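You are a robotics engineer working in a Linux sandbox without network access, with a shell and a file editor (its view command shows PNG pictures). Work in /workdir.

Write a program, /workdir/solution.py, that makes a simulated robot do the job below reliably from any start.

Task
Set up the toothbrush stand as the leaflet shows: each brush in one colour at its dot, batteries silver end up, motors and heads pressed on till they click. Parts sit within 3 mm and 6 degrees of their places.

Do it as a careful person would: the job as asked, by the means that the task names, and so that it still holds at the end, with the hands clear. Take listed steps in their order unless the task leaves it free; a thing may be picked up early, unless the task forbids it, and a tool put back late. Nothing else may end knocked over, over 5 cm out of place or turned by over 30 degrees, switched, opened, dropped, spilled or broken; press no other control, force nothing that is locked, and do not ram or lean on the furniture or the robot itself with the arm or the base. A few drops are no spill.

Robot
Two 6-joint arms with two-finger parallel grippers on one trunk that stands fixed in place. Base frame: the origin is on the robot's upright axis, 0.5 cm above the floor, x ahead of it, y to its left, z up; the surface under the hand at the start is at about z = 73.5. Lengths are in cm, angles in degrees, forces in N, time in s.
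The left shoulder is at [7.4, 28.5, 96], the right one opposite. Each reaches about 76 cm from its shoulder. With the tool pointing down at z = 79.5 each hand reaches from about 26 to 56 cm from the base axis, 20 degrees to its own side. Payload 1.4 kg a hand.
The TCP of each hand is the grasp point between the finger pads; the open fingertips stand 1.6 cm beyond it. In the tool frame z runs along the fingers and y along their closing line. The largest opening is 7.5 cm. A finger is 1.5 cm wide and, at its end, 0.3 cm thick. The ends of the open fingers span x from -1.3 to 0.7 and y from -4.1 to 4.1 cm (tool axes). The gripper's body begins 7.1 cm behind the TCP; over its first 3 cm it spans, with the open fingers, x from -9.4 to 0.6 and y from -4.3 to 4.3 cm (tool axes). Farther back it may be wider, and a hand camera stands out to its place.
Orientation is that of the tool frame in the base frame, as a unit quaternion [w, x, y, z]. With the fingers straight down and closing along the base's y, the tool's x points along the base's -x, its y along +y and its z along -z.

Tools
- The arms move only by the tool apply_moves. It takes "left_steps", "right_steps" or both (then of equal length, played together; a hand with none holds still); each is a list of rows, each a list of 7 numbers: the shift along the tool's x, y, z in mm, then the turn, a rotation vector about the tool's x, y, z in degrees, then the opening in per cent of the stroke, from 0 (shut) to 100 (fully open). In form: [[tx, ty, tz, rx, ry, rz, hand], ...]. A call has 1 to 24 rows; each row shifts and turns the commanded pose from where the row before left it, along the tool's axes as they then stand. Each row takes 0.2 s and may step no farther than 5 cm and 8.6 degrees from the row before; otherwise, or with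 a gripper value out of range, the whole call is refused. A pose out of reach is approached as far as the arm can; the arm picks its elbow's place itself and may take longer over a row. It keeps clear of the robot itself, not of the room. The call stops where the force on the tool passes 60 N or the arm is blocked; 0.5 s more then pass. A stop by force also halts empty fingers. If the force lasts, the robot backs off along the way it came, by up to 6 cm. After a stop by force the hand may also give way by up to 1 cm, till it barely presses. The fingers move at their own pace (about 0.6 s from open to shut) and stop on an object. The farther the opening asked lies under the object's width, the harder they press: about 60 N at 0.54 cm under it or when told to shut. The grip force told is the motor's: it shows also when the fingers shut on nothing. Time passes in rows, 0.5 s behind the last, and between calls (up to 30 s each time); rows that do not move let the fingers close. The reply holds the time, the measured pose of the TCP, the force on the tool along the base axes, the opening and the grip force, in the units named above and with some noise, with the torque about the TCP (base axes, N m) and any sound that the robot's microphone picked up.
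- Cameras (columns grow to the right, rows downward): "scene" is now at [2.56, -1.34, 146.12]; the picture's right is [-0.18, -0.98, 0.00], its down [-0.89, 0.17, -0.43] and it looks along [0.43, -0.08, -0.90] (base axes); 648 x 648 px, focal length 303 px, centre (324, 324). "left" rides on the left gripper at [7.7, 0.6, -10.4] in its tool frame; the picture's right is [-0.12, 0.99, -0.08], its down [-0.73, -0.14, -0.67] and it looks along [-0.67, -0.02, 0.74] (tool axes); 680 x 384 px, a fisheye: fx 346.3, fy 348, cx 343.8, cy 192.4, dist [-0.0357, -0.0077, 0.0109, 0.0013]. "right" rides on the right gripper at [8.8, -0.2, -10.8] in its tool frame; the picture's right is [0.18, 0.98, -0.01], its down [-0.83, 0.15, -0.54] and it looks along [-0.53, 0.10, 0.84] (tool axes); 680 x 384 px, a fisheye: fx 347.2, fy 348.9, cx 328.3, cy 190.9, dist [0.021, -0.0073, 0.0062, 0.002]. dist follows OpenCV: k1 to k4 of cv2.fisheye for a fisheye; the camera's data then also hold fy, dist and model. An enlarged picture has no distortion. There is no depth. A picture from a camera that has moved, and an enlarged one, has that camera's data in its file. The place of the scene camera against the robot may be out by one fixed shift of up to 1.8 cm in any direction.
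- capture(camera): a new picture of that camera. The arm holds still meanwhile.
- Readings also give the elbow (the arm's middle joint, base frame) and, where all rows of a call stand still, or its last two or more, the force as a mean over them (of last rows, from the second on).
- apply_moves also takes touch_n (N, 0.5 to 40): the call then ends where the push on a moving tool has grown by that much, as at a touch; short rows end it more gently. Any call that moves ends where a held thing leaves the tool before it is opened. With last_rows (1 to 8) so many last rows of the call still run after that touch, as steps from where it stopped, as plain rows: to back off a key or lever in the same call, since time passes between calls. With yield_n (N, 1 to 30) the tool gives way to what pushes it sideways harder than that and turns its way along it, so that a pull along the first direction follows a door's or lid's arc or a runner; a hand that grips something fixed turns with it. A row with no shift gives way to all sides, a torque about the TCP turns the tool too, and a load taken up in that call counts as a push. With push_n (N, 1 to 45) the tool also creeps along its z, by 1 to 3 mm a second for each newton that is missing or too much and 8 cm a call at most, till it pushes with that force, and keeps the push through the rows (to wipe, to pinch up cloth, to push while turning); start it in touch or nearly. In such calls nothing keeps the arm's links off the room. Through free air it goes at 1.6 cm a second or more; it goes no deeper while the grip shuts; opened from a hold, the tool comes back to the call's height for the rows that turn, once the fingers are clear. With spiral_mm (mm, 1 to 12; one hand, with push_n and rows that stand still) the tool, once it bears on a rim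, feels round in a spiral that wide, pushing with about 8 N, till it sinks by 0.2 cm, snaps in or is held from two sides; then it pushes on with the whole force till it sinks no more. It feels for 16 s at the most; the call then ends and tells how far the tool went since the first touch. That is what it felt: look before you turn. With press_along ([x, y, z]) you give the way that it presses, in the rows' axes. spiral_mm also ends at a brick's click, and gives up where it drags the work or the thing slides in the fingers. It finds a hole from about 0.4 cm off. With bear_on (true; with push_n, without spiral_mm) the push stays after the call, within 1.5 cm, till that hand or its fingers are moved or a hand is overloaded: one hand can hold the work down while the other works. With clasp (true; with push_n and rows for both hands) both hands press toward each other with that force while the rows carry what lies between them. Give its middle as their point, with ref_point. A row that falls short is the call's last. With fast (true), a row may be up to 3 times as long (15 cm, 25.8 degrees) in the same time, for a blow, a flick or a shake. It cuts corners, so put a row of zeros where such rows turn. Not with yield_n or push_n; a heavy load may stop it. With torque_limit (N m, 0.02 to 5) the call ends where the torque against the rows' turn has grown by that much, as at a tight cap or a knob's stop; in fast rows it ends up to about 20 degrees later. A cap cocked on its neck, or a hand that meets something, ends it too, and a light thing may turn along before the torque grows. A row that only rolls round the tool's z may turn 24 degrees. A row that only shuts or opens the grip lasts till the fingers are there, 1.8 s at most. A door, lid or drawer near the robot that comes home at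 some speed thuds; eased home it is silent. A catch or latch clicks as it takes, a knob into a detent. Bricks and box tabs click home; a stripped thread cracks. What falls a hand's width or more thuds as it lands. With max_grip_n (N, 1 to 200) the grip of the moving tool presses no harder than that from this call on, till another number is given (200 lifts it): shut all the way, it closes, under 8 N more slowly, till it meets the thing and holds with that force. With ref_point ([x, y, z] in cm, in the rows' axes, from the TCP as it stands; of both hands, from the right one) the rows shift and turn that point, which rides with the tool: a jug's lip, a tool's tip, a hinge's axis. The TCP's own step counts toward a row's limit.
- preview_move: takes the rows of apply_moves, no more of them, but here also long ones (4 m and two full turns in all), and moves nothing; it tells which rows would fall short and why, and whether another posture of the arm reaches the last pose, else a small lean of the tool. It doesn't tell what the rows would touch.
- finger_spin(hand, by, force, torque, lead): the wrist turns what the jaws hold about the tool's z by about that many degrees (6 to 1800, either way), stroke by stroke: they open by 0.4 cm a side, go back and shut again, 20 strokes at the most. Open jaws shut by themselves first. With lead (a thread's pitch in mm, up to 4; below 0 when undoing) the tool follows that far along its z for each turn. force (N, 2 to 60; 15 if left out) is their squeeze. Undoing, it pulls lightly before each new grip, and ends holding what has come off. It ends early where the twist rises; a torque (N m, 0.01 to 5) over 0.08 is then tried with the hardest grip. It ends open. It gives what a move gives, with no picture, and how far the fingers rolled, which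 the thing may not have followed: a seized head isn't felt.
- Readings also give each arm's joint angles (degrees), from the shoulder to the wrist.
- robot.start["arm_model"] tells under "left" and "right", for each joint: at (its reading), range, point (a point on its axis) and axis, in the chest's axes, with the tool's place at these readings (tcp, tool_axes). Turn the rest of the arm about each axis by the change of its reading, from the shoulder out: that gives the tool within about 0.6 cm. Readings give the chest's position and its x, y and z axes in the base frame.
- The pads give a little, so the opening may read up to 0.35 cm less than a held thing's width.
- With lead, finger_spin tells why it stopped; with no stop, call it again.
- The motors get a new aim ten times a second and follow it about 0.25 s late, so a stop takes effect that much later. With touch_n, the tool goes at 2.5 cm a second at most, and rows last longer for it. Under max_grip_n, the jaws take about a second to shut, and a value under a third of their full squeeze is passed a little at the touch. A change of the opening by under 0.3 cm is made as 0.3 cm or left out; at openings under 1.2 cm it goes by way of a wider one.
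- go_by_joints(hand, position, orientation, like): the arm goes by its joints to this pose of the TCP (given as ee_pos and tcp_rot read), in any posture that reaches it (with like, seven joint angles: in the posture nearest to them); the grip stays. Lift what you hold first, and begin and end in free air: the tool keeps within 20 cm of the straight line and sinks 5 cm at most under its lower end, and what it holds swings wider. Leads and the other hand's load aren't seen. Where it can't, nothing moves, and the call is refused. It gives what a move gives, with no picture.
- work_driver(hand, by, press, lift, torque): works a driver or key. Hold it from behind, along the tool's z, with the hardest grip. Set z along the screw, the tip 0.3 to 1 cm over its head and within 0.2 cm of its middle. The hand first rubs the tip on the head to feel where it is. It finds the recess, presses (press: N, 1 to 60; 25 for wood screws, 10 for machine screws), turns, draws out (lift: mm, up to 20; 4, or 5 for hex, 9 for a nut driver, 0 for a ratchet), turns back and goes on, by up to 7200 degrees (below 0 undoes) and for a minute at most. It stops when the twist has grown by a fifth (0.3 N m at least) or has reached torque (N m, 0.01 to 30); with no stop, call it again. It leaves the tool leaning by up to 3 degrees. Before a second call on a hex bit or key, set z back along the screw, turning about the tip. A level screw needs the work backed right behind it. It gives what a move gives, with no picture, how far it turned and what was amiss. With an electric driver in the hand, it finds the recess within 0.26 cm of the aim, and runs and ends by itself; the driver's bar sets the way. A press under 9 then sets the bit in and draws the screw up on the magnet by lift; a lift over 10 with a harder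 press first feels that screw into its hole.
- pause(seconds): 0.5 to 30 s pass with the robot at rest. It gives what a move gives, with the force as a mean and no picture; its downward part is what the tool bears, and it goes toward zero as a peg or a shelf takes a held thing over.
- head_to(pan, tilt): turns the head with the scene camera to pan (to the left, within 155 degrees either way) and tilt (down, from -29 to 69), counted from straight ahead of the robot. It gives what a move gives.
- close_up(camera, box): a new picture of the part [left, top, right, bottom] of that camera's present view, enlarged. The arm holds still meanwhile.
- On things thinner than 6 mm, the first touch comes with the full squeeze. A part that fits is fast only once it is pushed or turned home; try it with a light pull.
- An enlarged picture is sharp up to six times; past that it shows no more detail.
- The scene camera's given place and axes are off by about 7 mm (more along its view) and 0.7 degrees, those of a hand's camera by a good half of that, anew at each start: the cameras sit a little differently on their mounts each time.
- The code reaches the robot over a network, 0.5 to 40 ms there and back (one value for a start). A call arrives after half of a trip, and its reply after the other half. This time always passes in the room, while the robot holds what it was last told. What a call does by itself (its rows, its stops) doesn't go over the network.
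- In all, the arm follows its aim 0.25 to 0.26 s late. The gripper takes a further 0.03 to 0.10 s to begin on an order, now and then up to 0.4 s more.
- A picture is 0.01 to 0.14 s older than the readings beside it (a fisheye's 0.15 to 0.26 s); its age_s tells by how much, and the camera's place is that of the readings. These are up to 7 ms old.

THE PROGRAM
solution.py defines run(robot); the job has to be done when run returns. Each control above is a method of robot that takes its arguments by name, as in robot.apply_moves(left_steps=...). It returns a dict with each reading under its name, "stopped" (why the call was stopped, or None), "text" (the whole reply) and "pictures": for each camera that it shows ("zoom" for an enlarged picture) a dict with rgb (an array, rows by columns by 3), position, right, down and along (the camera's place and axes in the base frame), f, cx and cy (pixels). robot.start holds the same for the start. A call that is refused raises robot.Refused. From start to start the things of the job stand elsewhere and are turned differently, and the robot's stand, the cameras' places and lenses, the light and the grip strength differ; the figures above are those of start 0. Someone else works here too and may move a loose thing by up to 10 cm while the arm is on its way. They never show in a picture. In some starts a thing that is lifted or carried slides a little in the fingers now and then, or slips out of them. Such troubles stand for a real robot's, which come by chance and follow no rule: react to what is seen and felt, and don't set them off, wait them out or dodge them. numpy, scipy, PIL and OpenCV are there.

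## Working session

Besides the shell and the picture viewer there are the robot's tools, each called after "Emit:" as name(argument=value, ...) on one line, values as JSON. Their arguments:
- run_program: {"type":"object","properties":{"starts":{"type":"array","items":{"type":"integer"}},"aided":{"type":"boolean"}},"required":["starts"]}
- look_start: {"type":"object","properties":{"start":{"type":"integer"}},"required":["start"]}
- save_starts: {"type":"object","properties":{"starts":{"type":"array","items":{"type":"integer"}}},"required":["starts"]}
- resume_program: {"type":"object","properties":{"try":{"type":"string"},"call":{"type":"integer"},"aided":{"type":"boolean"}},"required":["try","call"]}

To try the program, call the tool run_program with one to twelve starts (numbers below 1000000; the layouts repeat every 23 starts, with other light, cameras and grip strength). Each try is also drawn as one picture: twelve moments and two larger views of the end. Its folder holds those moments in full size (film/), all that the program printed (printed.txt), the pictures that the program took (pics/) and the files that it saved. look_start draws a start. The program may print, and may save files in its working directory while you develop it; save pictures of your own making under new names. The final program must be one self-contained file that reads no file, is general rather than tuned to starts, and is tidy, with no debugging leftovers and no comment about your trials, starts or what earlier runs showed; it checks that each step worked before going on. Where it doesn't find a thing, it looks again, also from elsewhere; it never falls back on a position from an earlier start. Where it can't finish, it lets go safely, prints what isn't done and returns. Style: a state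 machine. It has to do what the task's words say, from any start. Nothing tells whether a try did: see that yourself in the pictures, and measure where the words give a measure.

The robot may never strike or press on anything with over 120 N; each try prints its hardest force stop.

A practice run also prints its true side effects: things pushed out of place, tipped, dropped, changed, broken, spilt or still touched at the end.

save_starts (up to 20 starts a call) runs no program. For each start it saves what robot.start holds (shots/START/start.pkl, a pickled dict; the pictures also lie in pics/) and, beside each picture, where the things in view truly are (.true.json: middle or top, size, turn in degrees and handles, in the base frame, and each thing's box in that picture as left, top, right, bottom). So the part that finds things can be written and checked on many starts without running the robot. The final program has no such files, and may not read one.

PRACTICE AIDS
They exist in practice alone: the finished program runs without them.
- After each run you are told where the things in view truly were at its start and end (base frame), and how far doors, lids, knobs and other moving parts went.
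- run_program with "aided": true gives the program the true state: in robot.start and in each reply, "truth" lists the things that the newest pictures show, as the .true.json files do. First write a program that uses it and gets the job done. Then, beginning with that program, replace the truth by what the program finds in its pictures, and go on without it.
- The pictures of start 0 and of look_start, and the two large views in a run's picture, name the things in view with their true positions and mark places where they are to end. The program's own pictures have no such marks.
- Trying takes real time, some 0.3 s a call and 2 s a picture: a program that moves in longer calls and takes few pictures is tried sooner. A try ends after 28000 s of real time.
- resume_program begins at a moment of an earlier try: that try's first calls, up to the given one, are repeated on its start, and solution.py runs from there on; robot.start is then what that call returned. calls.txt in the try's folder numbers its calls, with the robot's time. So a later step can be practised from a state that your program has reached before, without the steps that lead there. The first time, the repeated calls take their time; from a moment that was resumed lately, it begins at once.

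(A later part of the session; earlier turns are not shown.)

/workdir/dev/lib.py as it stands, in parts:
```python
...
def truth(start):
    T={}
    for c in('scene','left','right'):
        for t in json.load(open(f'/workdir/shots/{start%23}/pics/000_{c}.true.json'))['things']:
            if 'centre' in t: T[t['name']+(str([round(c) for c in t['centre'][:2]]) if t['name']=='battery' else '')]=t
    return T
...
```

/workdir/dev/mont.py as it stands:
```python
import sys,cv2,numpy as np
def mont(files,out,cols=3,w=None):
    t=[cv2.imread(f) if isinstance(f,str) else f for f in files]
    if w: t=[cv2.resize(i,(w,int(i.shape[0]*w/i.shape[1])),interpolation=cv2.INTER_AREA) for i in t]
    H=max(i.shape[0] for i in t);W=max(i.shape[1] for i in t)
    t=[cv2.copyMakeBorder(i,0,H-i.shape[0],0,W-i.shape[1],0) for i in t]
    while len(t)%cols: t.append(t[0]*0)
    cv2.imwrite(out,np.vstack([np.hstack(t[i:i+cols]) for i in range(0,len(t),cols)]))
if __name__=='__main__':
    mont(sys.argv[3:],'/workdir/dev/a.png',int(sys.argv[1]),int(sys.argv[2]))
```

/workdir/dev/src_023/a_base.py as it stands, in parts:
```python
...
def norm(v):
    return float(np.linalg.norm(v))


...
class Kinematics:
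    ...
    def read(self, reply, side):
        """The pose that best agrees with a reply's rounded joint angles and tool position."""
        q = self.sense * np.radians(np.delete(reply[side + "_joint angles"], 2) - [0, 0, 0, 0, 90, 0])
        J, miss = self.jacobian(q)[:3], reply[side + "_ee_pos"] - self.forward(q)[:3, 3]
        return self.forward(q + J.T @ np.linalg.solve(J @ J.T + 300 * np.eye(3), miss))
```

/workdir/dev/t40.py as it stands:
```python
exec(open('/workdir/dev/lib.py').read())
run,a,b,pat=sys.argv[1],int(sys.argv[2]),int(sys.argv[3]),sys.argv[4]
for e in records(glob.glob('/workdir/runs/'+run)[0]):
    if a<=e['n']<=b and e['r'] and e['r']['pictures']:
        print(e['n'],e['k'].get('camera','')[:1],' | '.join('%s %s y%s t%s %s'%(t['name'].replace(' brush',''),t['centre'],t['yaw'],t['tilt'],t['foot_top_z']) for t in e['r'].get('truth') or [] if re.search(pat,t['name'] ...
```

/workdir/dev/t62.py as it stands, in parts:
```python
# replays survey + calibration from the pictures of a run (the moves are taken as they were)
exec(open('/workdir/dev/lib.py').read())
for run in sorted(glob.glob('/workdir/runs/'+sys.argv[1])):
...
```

Emit:
run_program(starts=[21,2,38,40,42,23,24,28], aided=true)

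```text
start 21: the program ran to its end; ended at 1198 s after 845 calls; force stops 0; side effects: none; picture: runs/024_start21/film.png
truly, at the start (base frame, cm): toothbrush stand middle [37.9, -6.5, 76.7], turned -93.0 degrees; blue brush handle middle [50.2, 14.4, 78.1], turned 70.0 degrees; battery middle [57.1, -33.7, 77.1], turned -170.0 degrees; red brush handle middle [56.4, 5.5, 78.1], turned 171.0 degrees; battery middle [62.1, -36.1, 77.1], turned 126.0 degrees; green brush handle middle [51.1, -10.3, 78.1], turned -137.0 degrees; battery middle [47.2, -43.8, 77.1], turned 79.0 degrees; yellow rinsing beaker middle [41.4, -42.0, 78.8], turned -37.0 degrees; teal toothpaste tube middle [31.5, -35.7, 80.2], turned 39.0 degrees; blue brush motor middle [43.0, 21.7, 76.0], turned 161.0 degrees; blue brush head middle [49.2, -28.4, 78.5], turned -112.0 degrees; red brush motor middle [59.0, 25.5, 76.0], turned -3.0 degrees; red brush head middle [52.2, -24.9, 78.5], turned -85.0 degrees; green brush motor middle [35.4, 20.3, 76.0], turned 170.0 degrees; green brush head middle [50.5, -36.5, 78.5], turned -88.0 degrees; spares holder middle [47.8, -30.1, 75.7], turned -97.0 degrees
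truly, at the end (base frame, cm): toothbrush stand middle [37.9, -6.5, 76.7], turned -93.0 degrees; blue brush handle middle [38.4, -2.2, 79.6], turned 47.0 degrees; red brush handle middle [38.1, -7.6, 79.6], turned 154.0 degrees; green brush handle middle [37.8, -13.0, 79.6], turned -131.0 degrees; battery middle [38.4, -2.3, 81.8], turned 123.0 degrees; yellow rinsing beaker middle [38.8, 4.1, 80.3], turned -169.0 degrees; teal toothpaste tube middle [37.5, -18.1, 81.7], turned -94.0 degrees; blue brush motor middle [38.4, -2.2, 85.5], turned 33.0 degrees; blue brush head middle [38.2, -2.2, 90.4], turned -92.0 degrees; red brush motor middle [38.1, -7.6, 85.5], turned 109.0 degrees; red brush head middle [38.0, -7.6, 90.4], turned -92.0 degrees; green brush motor middle [37.8, -13.0, 85.5], turned 61.0 degrees; green brush head middle [37.6, -13.0, 90.4], turned -94.0 degrees; spares holder middle [47.8, -30.1, 75.7], turned -97.0 degrees
The stand is set up.

start 2: the program ran to its end; ended at 1322 s after 889 calls; force stops 0; side effects: none; picture: runs/024_start2/film.png
truly, at the start (base frame, cm): toothbrush stand middle [38.7, 4.9, 75.1], turned 108.0 degrees; blue brush handle middle [37.9, 32.6, 76.5], turned -8.0 degrees; battery middle [59.7, -2.1, 75.5], turned 151.0 degrees; red brush handle middle [29.8, 33.3, 76.5], turned 78.0 degrees; battery middle [55.2, -0.6, 75.5], turned -161.0 degrees; green brush handle middle [56.2, 17.0, 76.5], turned -124.0 degrees; battery middle [65.6, -38.4, 75.5], turned 23.0 degrees; yellow rinsing beaker middle [68.3, -27.3, 77.2], turned 132.0 degrees; teal toothpaste tube middle [32.3, -36.1, 78.6], turned -167.0 degrees; blue brush motor middle [51.9, 37.7, 74.3], turned 97.0 degrees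; blue brush head middle [53.3, -30.3, 76.9], turned -54.0 degrees; red brush motor middle [47.1, 24.4, 74.3], turned -3.0 degrees; red brush head middle [52.4, -33.2, 76.9], turned -83.0 degrees; green brush motor middle [43.9, 34.6, 74.3], turned 85.0 degrees; green brush head middle [52.8, -26.3, 76.9], turned -98.0 degrees; spares holder middle [51.8, -29.9, 74.1], turned -83.0 degrees
truly, at the end (base frame, cm): toothbrush stand middle [38.7, 4.9, 75.1], turned 108.0 degrees; blue brush handle middle [39.8, 0.8, 78.0], turned -62.0 degrees; battery middle [39.9, 0.8, 80.2], turned 163.0 degrees; red brush handle middle [38.0, 6.0, 78.0], turned 105.0 degrees; battery middle [38.0, 5.9, 80.2], turned -150.0 degrees; green brush handle middle [36.4, 11.1, 78.0], turned -145.0 degrees; yellow rinsing beaker middle [41.9, -5.2, 78.7], turned -150.0 degrees; teal toothpaste tube middle [34.7, 16.0, 80.1], turned 112.0 degrees; blue brush motor middle [39.8, 0.8, 83.9], turned 136.0 degrees; blue brush head middle [39.9, 0.8, 88.9], turned 108.0 degrees; red brush motor middle [38.0, 6.0, 83.9], turned 149.0 degrees; red brush head middle [38.1, 6.0, 88.9], turned 109.0 degrees; green brush motor middle [36.4, 11.1, 83.9], turned 157.0 degrees; green brush head middle [36.5, 11.2, 88.9], turned 109.0 degrees; spares holder middle [51.8, -29.9, 74.1], turned -83.0 degrees
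The stand is set up.

start 38: the program ran to its end; ended at 1404 s after 986 calls; force stops 0; side effects: none; picture: runs/024_start38/film.png
truly, at the start (base frame, cm): toothbrush stand middle [44.7, 0.4, 75.0], turned -100.0 degrees; blue brush handle middle [34.4, -21.9, 76.4], turned 83.0 degrees; battery middle [31.1, -6.8, 75.4], turned 17.0 degrees; red brush handle middle [52.8, 42.2, 76.4], turned 73.0 degrees; battery middle [62.6, -32.3, 75.4], turned -143.0 degrees; green brush handle middle [62.8, 36.4, 76.4], turned -117.0 degrees; battery middle [32.6, -32.3, 75.4], turned -58.0 degrees; yellow rinsing beaker middle [55.5, -0.3, 77.0], turned -27.0 degrees; teal toothpaste tube middle [37.0, -37.7, 78.4], turned -41.0 degrees; blue brush motor middle [58.1, 21.8, 74.3], turned -162.0 degrees; blue brush head middle [57.1, -34.0, 76.7], turned -90.0 degrees; red brush motor middle [46.9, 21.2, 74.3], turned -148.0 degrees; red brush head middle [56.1, -26.4, 76.7], turned -97.0 degrees; green brush motor middle [60.1, 29.1, 74.3], turned -1.0 degrees; green brush head middle [55.7, -29.6, 76.7], turned -74.0 degrees; spares holder middle [53.4, -28.3, 74.0], turned -81.0 degrees
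truly, at the end (base frame, cm): toothbrush stand middle [44.7, 0.4, 75.0], turned -100.0 degrees; blue brush handle middle [45.6, 4.4, 77.8], turned 91.0 degrees; battery middle [45.6, 4.3, 80.0], turned 46.0 degrees; red brush handle middle [44.7, -0.7, 77.8], turned 12.0 degrees; green brush handle middle [43.7, -6.0, 77.8], turned -146.0 degrees; battery middle [44.6, -0.7, 80.0], turned 27.0 degrees; yellow rinsing beaker middle [46.8, 10.5, 78.5], turned -72.0 degrees; teal toothpaste tube middle [42.9, -10.9, 79.9], turned 78.0 degrees; blue brush motor middle [45.6, 4.4, 83.6], turned 52.0 degrees; blue brush head middle [45.5, 4.4, 88.4], turned -101.0 degrees; red brush motor middle [44.7, -0.7, 83.6], turned 49.0 degrees; red brush head middle [44.5, -0.7, 88.4], turned -101.0 degrees; green brush motor middle [43.7, -6.0, 83.6], turned 140.0 degrees; green brush head middle [43.6, -6.0, 88.4], turned -101.0 degrees; spares holder middle [53.4, -28.3, 74.0], turned -81.0 degrees
check: the blue head isn't home yet
The stand is set up.

start 40: the program ran to its end; ended at 1528 s after 1014 calls; force stops 0; side effects: none; picture: runs/024_start40/film.png
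truly, at the start (base frame, cm): toothbrush stand middle [46.9, -22.0, 75.7], turned -100.0 degrees; blue brush handle middle [32.1, -53.7, 77.1], turned -62.0 degrees; battery middle [35.6, -17.0, 76.1], turned -83.0 degrees; red brush handle middle [34.9, -4.4, 77.1], turned -152.0 degrees; battery middle [36.8, -25.2, 76.1], turned -95.0 degrees; green brush handle middle [56.6, 9.0, 77.1], turned 166.0 degrees; battery middle [55.2, -65.6, 76.1], turned 102.0 degrees; yellow rinsing beaker middle [34.9, -44.3, 77.8], turned -47.0 degrees; teal toothpaste tube middle [56.8, -15.0, 79.2], turned -38.0 degrees; blue brush motor middle [65.8, 0.4, 75.0], turned -81.0 degrees; blue brush head middle [51.6, -46.9, 77.5], turned -85.0 degrees; red brush motor middle [59.3, 0.4, 75.0], turned -73.0 degrees; red brush head middle [52.4, -43.5, 77.5], turned -88.0 degrees; green brush motor middle [65.1, 11.9, 75.0], turned 180.0 degrees; green brush head middle [54.1, -50.8, 77.5], turned -104.0 degrees; spares holder middle [50.8, -47.9, 74.8], turned -89.0 degrees
truly, at the end (base frame, cm): toothbrush stand middle [46.9, -22.0, 75.7], turned -100.0 degrees; blue brush handle middle [47.8, -17.9, 78.6], turned 10.0 degrees; battery middle [46.1, -28.5, 80.8], turned -97.0 degrees; red brush handle middle [46.9, -23.2, 78.6], turned -160.0 degrees; battery middle [46.9, -23.2, 80.8], turned -85.0 degrees; green brush handle middle [46.0, -28.5, 78.6], turned 124.0 degrees; battery middle [47.8, -17.9, 80.8], turned 162.0 degrees; yellow rinsing beaker middle [48.9, -11.6, 79.3], turned -41.0 degrees; teal toothpaste tube middle [45.1, -33.5, 80.7], turned 78.0 degrees; blue brush motor middle [47.8, -17.9, 84.5], turned 44.0 degrees; blue brush head middle [47.7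, -17.8, 89.4], turned -100.0 degrees; red brush motor middle [46.9, -23.2, 84.5], turned -157.0 degrees; red brush head middle [46.8, -23.2, 89.4], turned -99.0 degrees; green brush motor middle [46.0, -28.5, 84.5], turned 11.0 degrees; green brush head middle [45.9, -28.5, 89.4], turned -100.0 degrees; spares holder middle [50.8, -47.9, 74.8], turned -89.0 degrees
calibrate: the arm fell short
carry: the blue motor isn't in the fingers as it should be
carry: the green motor isn't in the fingers as it should be
check: the green motor isn't where it was
approach: the beaker isn't where it was
The stand is set up.

start 42: the program ran to its end; ended at 1059 s after 731 calls; force stops 0; side effects: none; picture: runs/024_start42/film.png
truly, at the start (base frame, cm): toothbrush stand middle [34.7, -7.1, 75.3], turned -79.0 degrees; blue brush handle middle [45.0, 12.0, 76.8], turned 173.0 degrees; battery middle [34.4, -45.6, 75.7], turned 170.0 degrees; red brush handle middle [33.4, 36.6, 76.8], turned -25.0 degrees; battery middle [53.6, -53.6, 75.7], turned 103.0 degrees; green brush handle middle [52.6, -9.8, 76.8], turned 34.0 degrees; battery middle [46.2, -23.3, 75.7], turned -126.0 degrees; yellow rinsing beaker middle [44.9, -45.2, 77.5], turned -102.0 degrees; teal toothpaste tube middle [58.6, -46.1, 79.0], turned 125.0 degrees; blue brush motor middle [43.5, 25.0, 76.8], turned -62.0 degrees; blue brush head middle [54.1, -28.9, 77.2], turned -83.0 degrees; red brush motor middle [30.7, 15.8, 74.6], turned -52.0 degrees; red brush head middle [56.6, -31.6, 77.2], turned -96.0 degrees; green brush motor middle [37.5, 26.4, 74.6], turned 62.0 degrees; green brush head middle [55.2, -37.2, 77.2], turned -51.0 degrees; toothbrush leaflet middle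 [66.8, 1.4, 85.9], turned -83.0 degrees
truly, at the end (base frame, cm): toothbrush stand middle [34.7, -7.1, 75.3], turned -79.0 degrees; blue brush handle middle [34.1, -2.7, 78.4], turned 142.0 degrees; battery middle [34.1, -2.6, 80.7], turned -89.0 degrees; red brush handle middle [35.1, -8.2, 78.4], turned -21.0 degrees; battery middle [35.2, -8.2, 80.7], turned 173.0 degrees; green brush handle middle [36.2, -13.7, 78.4], turned 43.0 degrees; battery middle [36.2, -13.7, 80.7], turned -123.0 degrees; yellow rinsing beaker middle [32.8, 3.9, 79.1], turned -11.0 degrees; teal toothpaste tube middle [37.1, -18.9, 80.6], turned -78.0 degrees; blue brush motor middle [34.1, -2.7, 84.5], turned -102.0 degrees; blue brush head middle [33.9, -2.7, 89.6], turned -79.0 degrees; red brush motor middle [35.1, -8.2, 84.5], turned -26.0 degrees; red brush head middle [35.0, -8.2, 89.6], turned -79.0 degrees; green brush motor middle [36.2, -13.7, 84.5], turned 117.0 degrees; green brush head middle [36.1, -13.7, 89.6], turned -78.0 degrees; spares holder middle [53.0, -34.5, 74.3], turned -81.0 degrees
The stand is set up.

start 23: the program ran to its end; ended at 1076 s after 740 calls; force stops 0; side effects: none; picture: runs/024_start23/film.png
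truly, at the start (base frame, cm): toothbrush stand middle [34.9, -5.9, 75.6], turned -118.0 degrees; blue brush handle middle [47.5, 28.9, 77.1], turned 120.0 degrees; battery middle [38.3, -50.2, 76.0], turned -131.0 degrees; red brush handle middle [42.7, -8.7, 77.1], turned 112.0 degrees; battery middle [18.4, -17.0, 76.0], turned 155.0 degrees; green brush handle middle [52.9, 5.7, 77.1], turned -2.0 degrees; battery middle [47.4, -22.7, 76.0], turned 65.0 degrees; yellow rinsing beaker middle [23.8, -41.8, 76.2], turned -94.0 degrees; teal toothpaste tube middle [43.9, -16.6, 79.3], turned 63.0 degrees; blue brush motor middle [38.6, 14.8, 74.9], turned -135.0 degrees; blue brush head middle [46.2, -37.3, 77.5], turned -124.0 degrees; red brush motor middle [49.2, 15.0, 74.9], turned 119.0 degrees; red brush head middle [44.5, -41.6, 77.5], turned -100.0 degrees; green brush motor middle [54.8, 34.0, 74.9], turned -144.0 degrees; green brush head middle [40.9, -43.4, 77.5], turned -117.0 degrees; spares holder middle [42.3, -39.0, 74.6], turned -120.0 degrees
truly, at the end (base frame, cm): toothbrush stand middle [34.9, -5.9, 75.6], turned -118.0 degrees; blue brush handle middle [37.2, -2.2, 78.7], turned 72.0 degrees; battery middle [31.8, -12.1, 81.0], turned -85.0 degrees; red brush handle middle [34.5, -7.2, 78.7], turned 102.0 degrees; battery middle [34.5, -7.1, 81.0], turned -34.0 degrees; green brush handle middle [31.8, -12.1, 78.7], turned -40.0 degrees; yellow rinsing beaker middle [40.3, 3.7, 79.4], turned -52.0 degrees; teal toothpaste tube middle [29.2, -16.8, 80.9], turned 62.0 degrees; blue brush motor middle [37.2, -2.2, 84.9], turned -19.0 degrees; blue brush head middle [37.1, -2.1, 90.0], turned -119.0 degrees; red brush motor middle [34.5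, -7.2, 84.9], turned 35.0 degrees; red brush head middle [34.4, -7.1, 90.0], turned -118.0 degrees; green brush motor middle [31.8, -12.1, 84.9], turned 27.0 degrees; green brush head middle [31.7, -12.0, 90.0], turned -118.0 degrees; spares holder middle [42.3, -39.0, 74.6], turned -120.0 degrees
The stand is set up.

start 24: the program ran to its end; ended at 1229 s after 873 calls; force stops 0; side effects: none; picture: runs/024_start24/film.png
truly, at the start (base frame, cm): toothbrush stand middle [46.9, 2.2, 76.5], turned -73.0 degrees; blue brush handle middle [38.0, -11.6, 77.9], turned 42.0 degrees; battery middle [32.4, -11.7, 76.9], turned 61.0 degrees; red brush handle middle [25.8, 7.7, 77.9], turned -110.0 degrees; battery middle [54.0, 12.6, 76.9], turned -155.0 degrees; green brush handle middle [69.1, 28.3, 77.9], turned 141.0 degrees; battery middle [55.2, 3.3, 76.9], turned -37.0 degrees; yellow rinsing beaker middle [39.2, -35.6, 78.6], turned 124.0 degrees; teal toothpaste tube middle [65.1, -31.7, 80.0], turned 167.0 degrees; blue brush motor middle [47.7, 24.0, 75.8], turned 129.0 degrees; blue brush head middle [53.6, -16.9, 78.3], turned -59.0 degrees; red brush motor middle [38.1, 27.8, 75.8], turned 83.0 degrees; red brush head middle [56.3, -22.9, 78.3], turned -81.0 degrees; green brush motor middle [43.2, 34.4, 75.8], turned 44.0 degrees; green brush head middle [57.7, -18.1, 78.3], turned -85.0 degrees; spares holder middle [54.0, -20.5, 75.5], turned -74.0 degrees
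truly, at the end (base frame, cm): toothbrush stand middle [46.9, 2.2, 76.5], turned -73.0 degrees; blue brush handle middle [45.9, 6.4, 79.4], turned 48.0 degrees; battery middle [49.0, -4.0, 81.6], turned 37.0 degrees; red brush handle middle [47.5, 1.2, 79.4], turned -65.0 degrees; battery middle [45.9, 6.4, 81.6], turned -177.0 degrees; green brush handle middle [49.0, -4.1, 79.4], turned 142.0 degrees; battery middle [47.4, 1.2, 81.6], turned -49.0 degrees; yellow rinsing beaker middle [44.0, 12.5, 80.1], turned 170.0 degrees; teal toothpaste tube middle [50.4, -9.0, 81.5], turned -75.0 degrees; blue brush motor middle [45.9, 6.4, 85.3], turned -105.0 degrees; blue brush head middle [45.8, 6.3, 90.3], turned -74.0 degrees; red brush motor middle [47.5, 1.2, 85.3], turned -102.0 degrees; red brush head middle [47.3, 1.2, 90.3], turned -74.0 degrees; green brush motor middle [49.0, -4.1, 85.3], turned 113.0 degrees; green brush head middle [48.9, -4.1, 90.3], turned -73.0 degrees; spares holder middle [54.0, -20.5, 75.5], turned -74.0 degrees
The stand is set up.

start 28: the program ran to its end; ended at 1372 s after 980 calls; force stops 0; side effects: none; picture: runs/024_start28/film.png
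truly, at the start (base frame, cm): toothbrush stand middle [37.4, 15.4, 76.7], turned -79.0 degrees; blue brush handle middle [45.6, 31.4, 78.1], turned 75.0 degrees; battery middle [62.9, 4.5, 77.0], turned 29.0 degrees; red brush handle middle [42.8, 46.2, 78.1], turned 12.0 degrees; battery middle [55.0, -1.2, 77.0], turned -133.0 degrees; green brush handle middle [28.1, 43.5, 78.1], turned 129.0 degrees; battery middle [43.4, -5.6, 77.0], turned -119.0 degrees; yellow rinsing beaker middle [53.2, 11.5, 78.7], turned -47.0 degrees; teal toothpaste tube middle [76.7, -14.9, 80.1], turned -72.0 degrees; blue brush motor middle [39.5, 39.3, 76.0], turned -21.0 degrees; blue brush head middle [66.4, -11.1, 78.4], turned -61.0 degrees; red brush motor middle [58.9, 34.1, 76.0], turned 104.0 degrees; red brush head middle [62.0, -10.7, 78.4], turned -50.0 degrees; green brush motor middle [33.9, 50.4, 76.0], turned -36.0 degrees; green brush head middle [60.7, -3.8, 78.4], turned -63.0 degrees
truly, at the end (base frame, cm): toothbrush stand middle [37.4, 15.4, 76.7], turned -79.0 degrees; blue brush handle middle [36.9, 19.6, 79.5], turned 59.0 degrees; red brush handle middle [37.9, 14.4, 79.5], turned 2.0 degrees; green brush handle middle [38.8, 9.1, 79.5], turned 133.0 degrees; battery middle [36.9, 19.6, 81.7], turned -114.0 degrees; yellow rinsing beaker middle [35.6, 25.7, 80.2], turned 55.0 degrees; teal toothpaste tube middle [39.7, 4.3, 81.6], turned -76.0 degrees; blue brush motor middle [36.9, 19.6, 85.3], turned 143.0 degrees; blue brush head middle [36.7, 19.5, 90.2], turned -78.0 degrees; red brush motor middle [37.9, 14.3, 85.3], turned 44.0 degrees; red brush head middle [37.7, 14.3, 90.1], turned -79.0 degrees; green brush motor middle [38.8, 9.1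, 85.3], turned 151.0 degrees; green brush head middle [38.7, 9.1, 90.1], turned -79.0 degrees
The stand is set up.
```

Emit:
save_starts(starts=[100,101,102,103,104,105,106,107,108,109,110,111,112,113,114,115,116,117,118,119])

```text
shots/100: start.pkl, pics/000_scene.true.json, pics/000_right.true.json, pics/000_left.true.json
shots/101: start.pkl, pics/000_scene.true.json, pics/000_right.true.json, pics/000_left.true.json
shots/102: start.pkl, pics/000_scene.true.json, pics/000_right.true.json, pics/000_left.true.json
shots/103: start.pkl, pics/000_scene.true.json, pics/000_right.true.json, pics/000_left.true.json
shots/104: start.pkl, pics/000_scene.true.json, pics/000_right.true.json, pics/000_left.true.json
shots/105: start.pkl, pics/000_scene.true.json, pics/000_right.true.json, pics/000_left.true.json
shots/106: start.pkl, pics/000_scene.true.json, pics/000_right.true.json, pics/000_left.true.json
shots/107: start.pkl, pics/000_scene.true.json, pics/000_right.true.json, pics/000_left.true.json
shots/108: start.pkl, pics/000_scene.true.json, pics/000_right.true.json, pics/000_left.true.json
shots/109: start.pkl, pics/000_scene.true.json, pics/000_right.true.json, pics/000_left.true.json
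shots/110: start.pkl, pics/000_scene.true.json, pics/000_right.true.json, pics/000_left.true.json
shots/111: start.pkl, pics/000_scene.true.json, pics/000_right.true.json, pics/000_left.true.json
shots/112: start.pkl, pics/000_scene.true.json, pics/000_right.true.json, pics/000_left.true.json
shots/113: start.pkl, pics/000_scene.true.json, pics/000_right.true.json, pics/000_left.true.json
shots/114: start.pkl, pics/000_scene.true.json, pics/000_right.true.json, pics/000_left.true.json
shots/115: start.pkl, pics/000_scene.true.json, pics/000_right.true.json, pics/000_left.true.json
shots/116: start.pkl, pics/000_scene.true.json, pics/000_right.true.json, pics/000_left.true.json
shots/117: start.pkl, pics/000_scene.true.json, pics/000_right.true.json, pics/000_left.true.json
shots/118: start.pkl, pics/000_scene.true.json, pics/000_right.true.json, pics/000_left.true.json
shots/119: start.pkl, pics/000_scene.true.json, pics/000_right.true.json, pics/000_left.true.json
```

```bash
cd /workdir && sed -i "s#shots/{start%23}/pics#shots/{start if os.path.exists(f\"/workdir/shots/{start}\") else start%23}/pics#" dev/lib.py && cat > dev/t63.py <<'E'
exec(open('/workdir/dev/lib.py').read())
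for s in sorted(int(x) for x in os.listdir('/workdir/shots') if x.isdigit()):
    if not int(sys.argv[1])<=s<=int(sys.argv[2]): continue
    a,b=truth(s),truth(s%23); out=[]
    for k,t in a.items():
        c=[o for o in b.values() if o['name']==t['name']]
        if not c: continue
        o=min(c,key=lambda o:norm(np.subtract(o['centre'],t['centre'])))
        d=np.subtract(t['centre'],o['centre'])
        if norm(d)>.5 or abs(t.get('tilt',0)-o.get('tilt',0))>5 or abs((t['yaw']-o['yaw']+180)%360-180)>5: out.append('%s d%s t%s>%s'%(t['name'].replace(' brush',''),d.round(1),o.get('tilt'),t.get('tilt')))
    if out: print(s,s%23,*out)
E
python3 dev/t63.py 100 200 | cut -c1-250
```

```text
Traceback (most recent call last):
  File "/workdir/dev/t63.py", line 10, in <module>
    if norm(d)>.5 or abs(t.get('tilt',0)-o.get('tilt',0))>5 or abs((t['yaw']-o['yaw']+180)%360-180)>5: out.append('%s d%s t%s>%s'%(t['name'].replace(' brush',''),d.round(1),o.get('tilt'),t.get('tilt')))
                                                                    ~^^^^^^^
KeyError: 'yaw'
```

```bash
cd /workdir && sed -i "s/t\['yaw'\]-o\['yaw'\]/t.get('yaw',0)-o.get('yaw',0)/" dev/t63.py && python3 dev/t63.py 100 200 | cut -c1-250; python3 - <<'E'
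exec(open('/workdir/dev/lib.py').read())
print({k for s in list(range(23))+list(range(100,120)) for k,t in truth(s).items() if 'yaw' not in t})
E
```

```text
{'bathroom door lever'}
```

Emit:
save_starts(starts=[23,46,69,92,138,161,184,207,230,253,120,121,122,123,124,125,126,127,128,129])

```text
shots/23: start.pkl, pics/000_scene.true.json, pics/000_right.true.json, pics/000_left.true.json
shots/46: start.pkl, pics/000_scene.true.json, pics/000_right.true.json, pics/000_left.true.json
shots/69: start.pkl, pics/000_scene.true.json, pics/000_right.true.json, pics/000_left.true.json
shots/92: start.pkl, pics/000_scene.true.json, pics/000_right.true.json, pics/000_left.true.json
shots/138: start.pkl, pics/000_scene.true.json, pics/000_right.true.json, pics/000_left.true.json
shots/161: start.pkl, pics/000_scene.true.json, pics/000_right.true.json, pics/000_left.true.json
shots/184: start.pkl, pics/000_scene.true.json, pics/000_right.true.json, pics/000_left.true.json
shots/207: start.pkl, pics/000_scene.true.json, pics/000_right.true.json, pics/000_left.true.json
shots/230: start.pkl, pics/000_scene.true.json, pics/000_right.true.json, pics/000_left.true.json
shots/253: start.pkl, pics/000_scene.true.json, pics/000_right.true.json, pics/000_left.true.json
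shots/120: start.pkl, pics/000_scene.true.json, pics/000_right.true.json, pics/000_left.true.json
shots/121: start.pkl, pics/000_scene.true.json, pics/000_right.true.json, pics/000_left.true.json
shots/122: start.pkl, pics/000_scene.true.json, pics/000_right.true.json, pics/000_left.true.json
shots/123: start.pkl, pics/000_scene.true.json, pics/000_right.true.json, pics/000_left.true.json
shots/124: start.pkl, pics/000_scene.true.json, pics/000_right.true.json, pics/000_left.true.json
shots/125: start.pkl, pics/000_scene.true.json, pics/000_right.true.json, pics/000_left.true.json
shots/126: start.pkl, pics/000_scene.true.json, pics/000_right.true.json, pics/000_left.true.json
shots/127: start.pkl, pics/000_scene.true.json, pics/000_right.true.json, pics/000_left.true.json
shots/128: start.pkl, pics/000_scene.true.json, pics/000_right.true.json, pics/000_left.true.json
shots/129: start.pkl, pics/000_scene.true.json, pics/000_right.true.json, pics/000_left.true.json
```

Emit:
save_starts(starts=[5001,5002,5003,5004,5005,5006,5007,5008,5009,5010,5011,5012,5013,5014,5015,5016,5017,5018,5019,5020])

```text
shots/5001: start.pkl, pics/000_scene.true.json, pics/000_right.true.json, pics/000_left.true.json
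shots/5002: start.pkl, pics/000_scene.true.json, pics/000_right.true.json, pics/000_left.true.json
shots/5003: start.pkl, pics/000_scene.true.json, pics/000_right.true.json, pics/000_left.true.json
shots/5004: start.pkl, pics/000_scene.true.json, pics/000_right.true.json, pics/000_left.true.json
shots/5005: start.pkl, pics/000_scene.true.json, pics/000_right.true.json, pics/000_left.true.json
shots/5006: start.pkl, pics/000_scene.true.json, pics/000_right.true.json, pics/000_left.true.json
shots/5007: start.pkl, pics/000_scene.true.json, pics/000_right.true.json, pics/000_left.true.json
shots/5008: start.pkl, pics/000_scene.true.json, pics/000_right.true.json, pics/000_left.true.json
shots/5009: start.pkl, pics/000_scene.true.json, pics/000_right.true.json, pics/000_left.true.json
shots/5010: start.pkl, pics/000_scene.true.json, pics/000_right.true.json, pics/000_left.true.json
shots/5011: start.pkl, pics/000_scene.true.json, pics/000_right.true.json, pics/000_left.true.json
shots/5012: start.pkl, pics/000_scene.true.json, pics/000_right.true.json, pics/000_left.true.json
shots/5013: start.pkl, pics/000_scene.true.json, pics/000_right.true.json, pics/000_left.true.json
shots/5014: start.pkl, pics/000_scene.true.json, pics/000_right.true.json, pics/000_left.true.json
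shots/5015: start.pkl, pics/000_scene.true.json, pics/000_right.true.json, pics/000_left.true.json
shots/5016: start.pkl, pics/000_scene.true.json, pics/000_right.true.json, pics/000_left.true.json
shots/5017: start.pkl, pics/000_scene.true.json, pics/000_right.true.json, pics/000_left.true.json
shots/5018: start.pkl, pics/000_scene.true.json, pics/000_right.true.json, pics/000_left.true.json
shots/5019: start.pkl, pics/000_scene.true.json, pics/000_right.true.json, pics/000_left.true.json
shots/5020: start.pkl, pics/000_scene.true.json, pics/000_right.true.json, pics/000_left.true.json
```

```bash
cd /workdir && python3 dev/t63.py 23 999999 | cut -c1-250
```

```text
23 0 yellow rinsing beaker d[ 1.8 -2.4 -1.6] t0>87
46 0 yellow rinsing beaker d[-0.6  0.   0. ] t0>0
69 0 toothbrush stand d[-1.1  0.6  0. ] t0>0 red handle d[ 9.3 14.6  0. ] t0>0 green handle d[-11.2 -22.2   0. ] t0>0 yellow rinsing beaker d[21.5 30.5  0. ] t0>0 teal toothpaste tube d[-26.7 -24.1   0. ] t0>0
92 0 yellow rinsing beaker d[-1.1  0.   0. ] t0>0
138 0 yellow rinsing beaker d[-1.2  0.   0. ] t0>0
161 0 yellow rinsing beaker d[ 2.4 -2.2 -1.6] t0>87
184 0 yellow rinsing beaker d[-1.7  0.   0. ] t0>0
207 0 yellow rinsing beaker d[-1.2  0.1  0. ] t0>0
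230 0 yellow rinsing beaker d[ 0.7 -0.1  0. ] t0>0
253 0 yellow rinsing beaker d[ 1.  -2.3 -1.6] t0>87
5014 0 yellow rinsing beaker d[-1.  -0.1  0. ] t0>0
```

```bash
cd /workdir && grep -B4 -A1 "TROUBLE" runs/024_start40/log.txt | grep -v "==\|moved bef" | cut -c1-220 | head -40; python3 dev/t40.py 024_start40 615 662 "green.*motor"; grep -A50 "== INSPECT" runs/024_start38/log.txt | grep "check\|spin\|leg\|held\|watch" | cut -c1-150 | head -40; python3 dev/t40.py 024_start38 680 986 "blue.*head" | awk '{k=$5$6$7$8; if(k!=p)print; p=k}'
```

```text
[44] sight [556 756] [ 0.54  0.03  0.43  0.07  0.91 -0.24]
[46] REPLY None ['left hand out of reach, approached as far as the arm can: row 5 (row 5: joint 4, 6 at its end (1 is at the shoulder); short by 2.0 cm and 2.0 degrees)']
[46] astray [  0.46 -12.81  24.16  -4.9   -1.15   0.72] [-0. -0. -0. -0.  0.  0.] [-2.5  3.3 -0.2]
[46] TROUBLE the arm fell short
--
[368] closed 2.46 2.55 56.20
[372] watch 2 1.00 0.23 32.00
[374] held blue motor [0.32 0.32 0.38] [-0.66  0.07  0.43  1.26  6.43  0.52]
[374] TROUBLE the blue motor isn't in the fingers as it should be
--
[593] closed 2.46 2.55 55.50
[598] watch 2 0.88 0.24 32.00
[600] held green motor [0.34 0.36 0.25] [ 0.09  0.06 -0.16  1.1  -0.23  0.43]
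[600] TROUBLE the green motor isn't in the fingers as it should be
--
[650] loose green motor 0.00 0.01 [-0.08 -0.14  0.01 -0.02 -0.01  0.  ]
[650] TROUBLE the green motor isn't where it was
--
[941] leg beaker right cost 0.99 g 10.00 0.30 skew 0.00 3 [ 47.84 -11.77  75.59]
[946] loose beaker 0.00 0.10 [ 1.9  -0.91  0.07 -0.02  0.02  0.04]
[946] TROUBLE the beaker isn't where it was
617 l green motor [35.3, -20.7, 75.0] y180.0 t90 [73.6, 76.4]
622 r green motor [35.3, -20.7, 75.0] y180.0 t90 [73.6, 76.4]
627 r green motor [35.3, -20.7, 75.0] y180.0 t90 [73.6, 76.4]
633 r green motor [35.3, -20.7, 75.0] y180.0 t90 [73.6, 76.4]
640 l green motor [34.9, -22.0, 77.1] y90.0 t178 [73.7, 80.6]
641 r green motor [34.9, -22.0, 77.1] y90.0 t178 [73.7, 80.6]
642 l green motor [34.9, -22.0, 77.1] y90.0 t178 [73.7, 80.6]
650 r green motor [34.6, -15.7, 75.0] y1.0 t90 [73.5, 76.4]
659 r green motor [34.6, -15.7, 75.0] y1.0 t90 [73.5, 76.4]
662 r green motor [34.6, -15.7, 75.0] y1.0 t90 [73.5, 76.4]
[920] watch 1 1.00 0.91 24.00
[922] watch 2 1.00 0.99 24.00
[924] check blue head [0.89 0.83] [-0.   -0.   -0.06  0.12  0.01 -8.18] True
[926] check red head [0.95] [-0.01 -0.01 -0.05  0.04  0.3   0.61] True
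[928] check green head [0.97] [-0.   -0.01 -0.06  0.41  0.29  0.6 ] True
[930] check tube [0.91] [ 0.03 -0.02 -0.02  0.06  0.46 -0.35] False
[932] check beaker [0.88 0.84] [ 0.01 -0.03 -0.04  0.59 -1.14 -0.02] False
[932] leg blue head left cost 1.53 g 20.00 0.30 skew 0.00 0 [45.87  4.62 85.42]
[942] held blue head [0.87] [ 0.04 -0.03 -0.02 -0.01 -0.01 -1.01]
[942] spin -6.91
[944] held blue head [0.93] [ 0.02 -0.01  0.   -0.53  0.33 -1.62]
[944] spin 1.74
[948] check blue head [0.95] [-0.    0.    0.01 -0.05 -0.22  5.05] True
[970] watch 1 1.00 0.98 24.00
[972] watch 2 1.00 0.99 24.00
[974] check blue head [0.97] [-0.   -0.   -0.01 -0.01  0.72 -1.12] True
[976] check red head [0.98] [-0.01  0.01 -0.02 -0.09  0.21 -1.11] True
[978] check green head [0.87 0.81] [-0.01  0.   -0.    0.02 -0.11 -0.66] True
[980] check tube [0.94] [-0.01 -0.01 -0.02 -0.1   0.71 -1.72] False
[982] check beaker [0.86 0.82] [ 0.09  0.07 -0.14  0.45 -0.77  0.03] False
688 r blue head [45.6, 4.4, 88.4] y-100.0 t0 [85.4, 91.3]
942 l blue head [45.6, 4.5, 88.4] y-102.0 t0 [85.4, 91.3]
944 l blue head [45.6, 4.5, 88.4] y-96.0 t0 [85.4, 91.3]
948 l blue head [45.6, 4.4, 88.4] y-96.0 t0 [85.4, 91.3]
962 l blue head [45.7, 4.3, 88.4] y-101.0 t1 [85.4, 91.4]
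966 l blue head [45.5, 4.4, 88.4] y-101.0 t0 [85.4, 91.3]
```

```bash
cd /workdir && grep "green motor" runs/024_start40/log.txt | grep -v "==" | cut -c1-130 | head -22; python3 dev/mont.py 4 390 runs/024_start40/ov/{373,374,599,600,622,633,641,642}.jpg
```

```text
[109] census green motor 0.75 [66.17 11.52 75.33] False True
[109] census green motor 0.68 [64.15 11.61 75.32] False False
[574] leg green motor left cost 18.17 g 130.00 1.10 skew 0.00 None [37.27 -3.8  75.35]
[578] loose green motor 0.46 0.61 [-1.02 -0.09  0.09  0.01  0.2   3.48]
[582] loose green motor 0.76 0.60 [ 1.96  0.12  0.09  0.03  1.43 -0.18]
[591] loose green motor 0.72 0.67 [-0.22  0.2  -0.06  0.06  2.47 -0.73]
[600] held green motor [0.34 0.36 0.25] [ 0.09  0.06 -0.16  1.1  -0.23  0.43]
[600] TROUBLE the green motor isn't in the fingers as it should be
[603] leg green motor left cost 13.56 g 138.87 1.10 skew 0.00 None [ 34.   -19.45  75.35]
[610] held green motor [0.46 0.45 0.37] [ 0.09 -0.03 -0.14  0.82  0.95  0.27]
[617] loose green motor 0.85 0.52 [ 0.34 -1.06  0.21  2.28 -0.   -0.04]
[617] leg green motor right cost 9.98 g -40.00 1.10 skew 0.00 None [ 34.   -22.    74.08]
[622] loose green motor 0.68 0.77 [-0.25 -0.69 -0.09 -1.52  0.01 -0.12]
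[627] loose green motor 0.75 0.73 [-0.04  0.67  0.1   0.24  0.01  1.53]
[633] loose green motor 0.77 0.75 [ 0.05  0.1  -0.04  0.25  0.   -1.87]
[642] held green motor [0.63 0.63 0.58] [ 0.02 -0.    0.03 -0.07  1.27 -0.03]
[650] loose green motor 0.00 0.01 [-0.08 -0.14  0.01 -0.02 -0.01  0.  ]
[650] TROUBLE the green motor isn't where it was
[662] census green motor 1.05 [ 33.52 -15.87  75.34] False True
[662] leg green motor right cost 8.91 g 55.00 1.10 skew 0.00 None [42.   -2.   74.08]
[665] loose green motor 0.90 0.99 [ 0.16 -0.12  0.08 -0.04  0.    0.62]
[670] loose green motor 0.87 0.99 [-0.08  0.1   0.05 -0.29 -0.    0.5 ]
```

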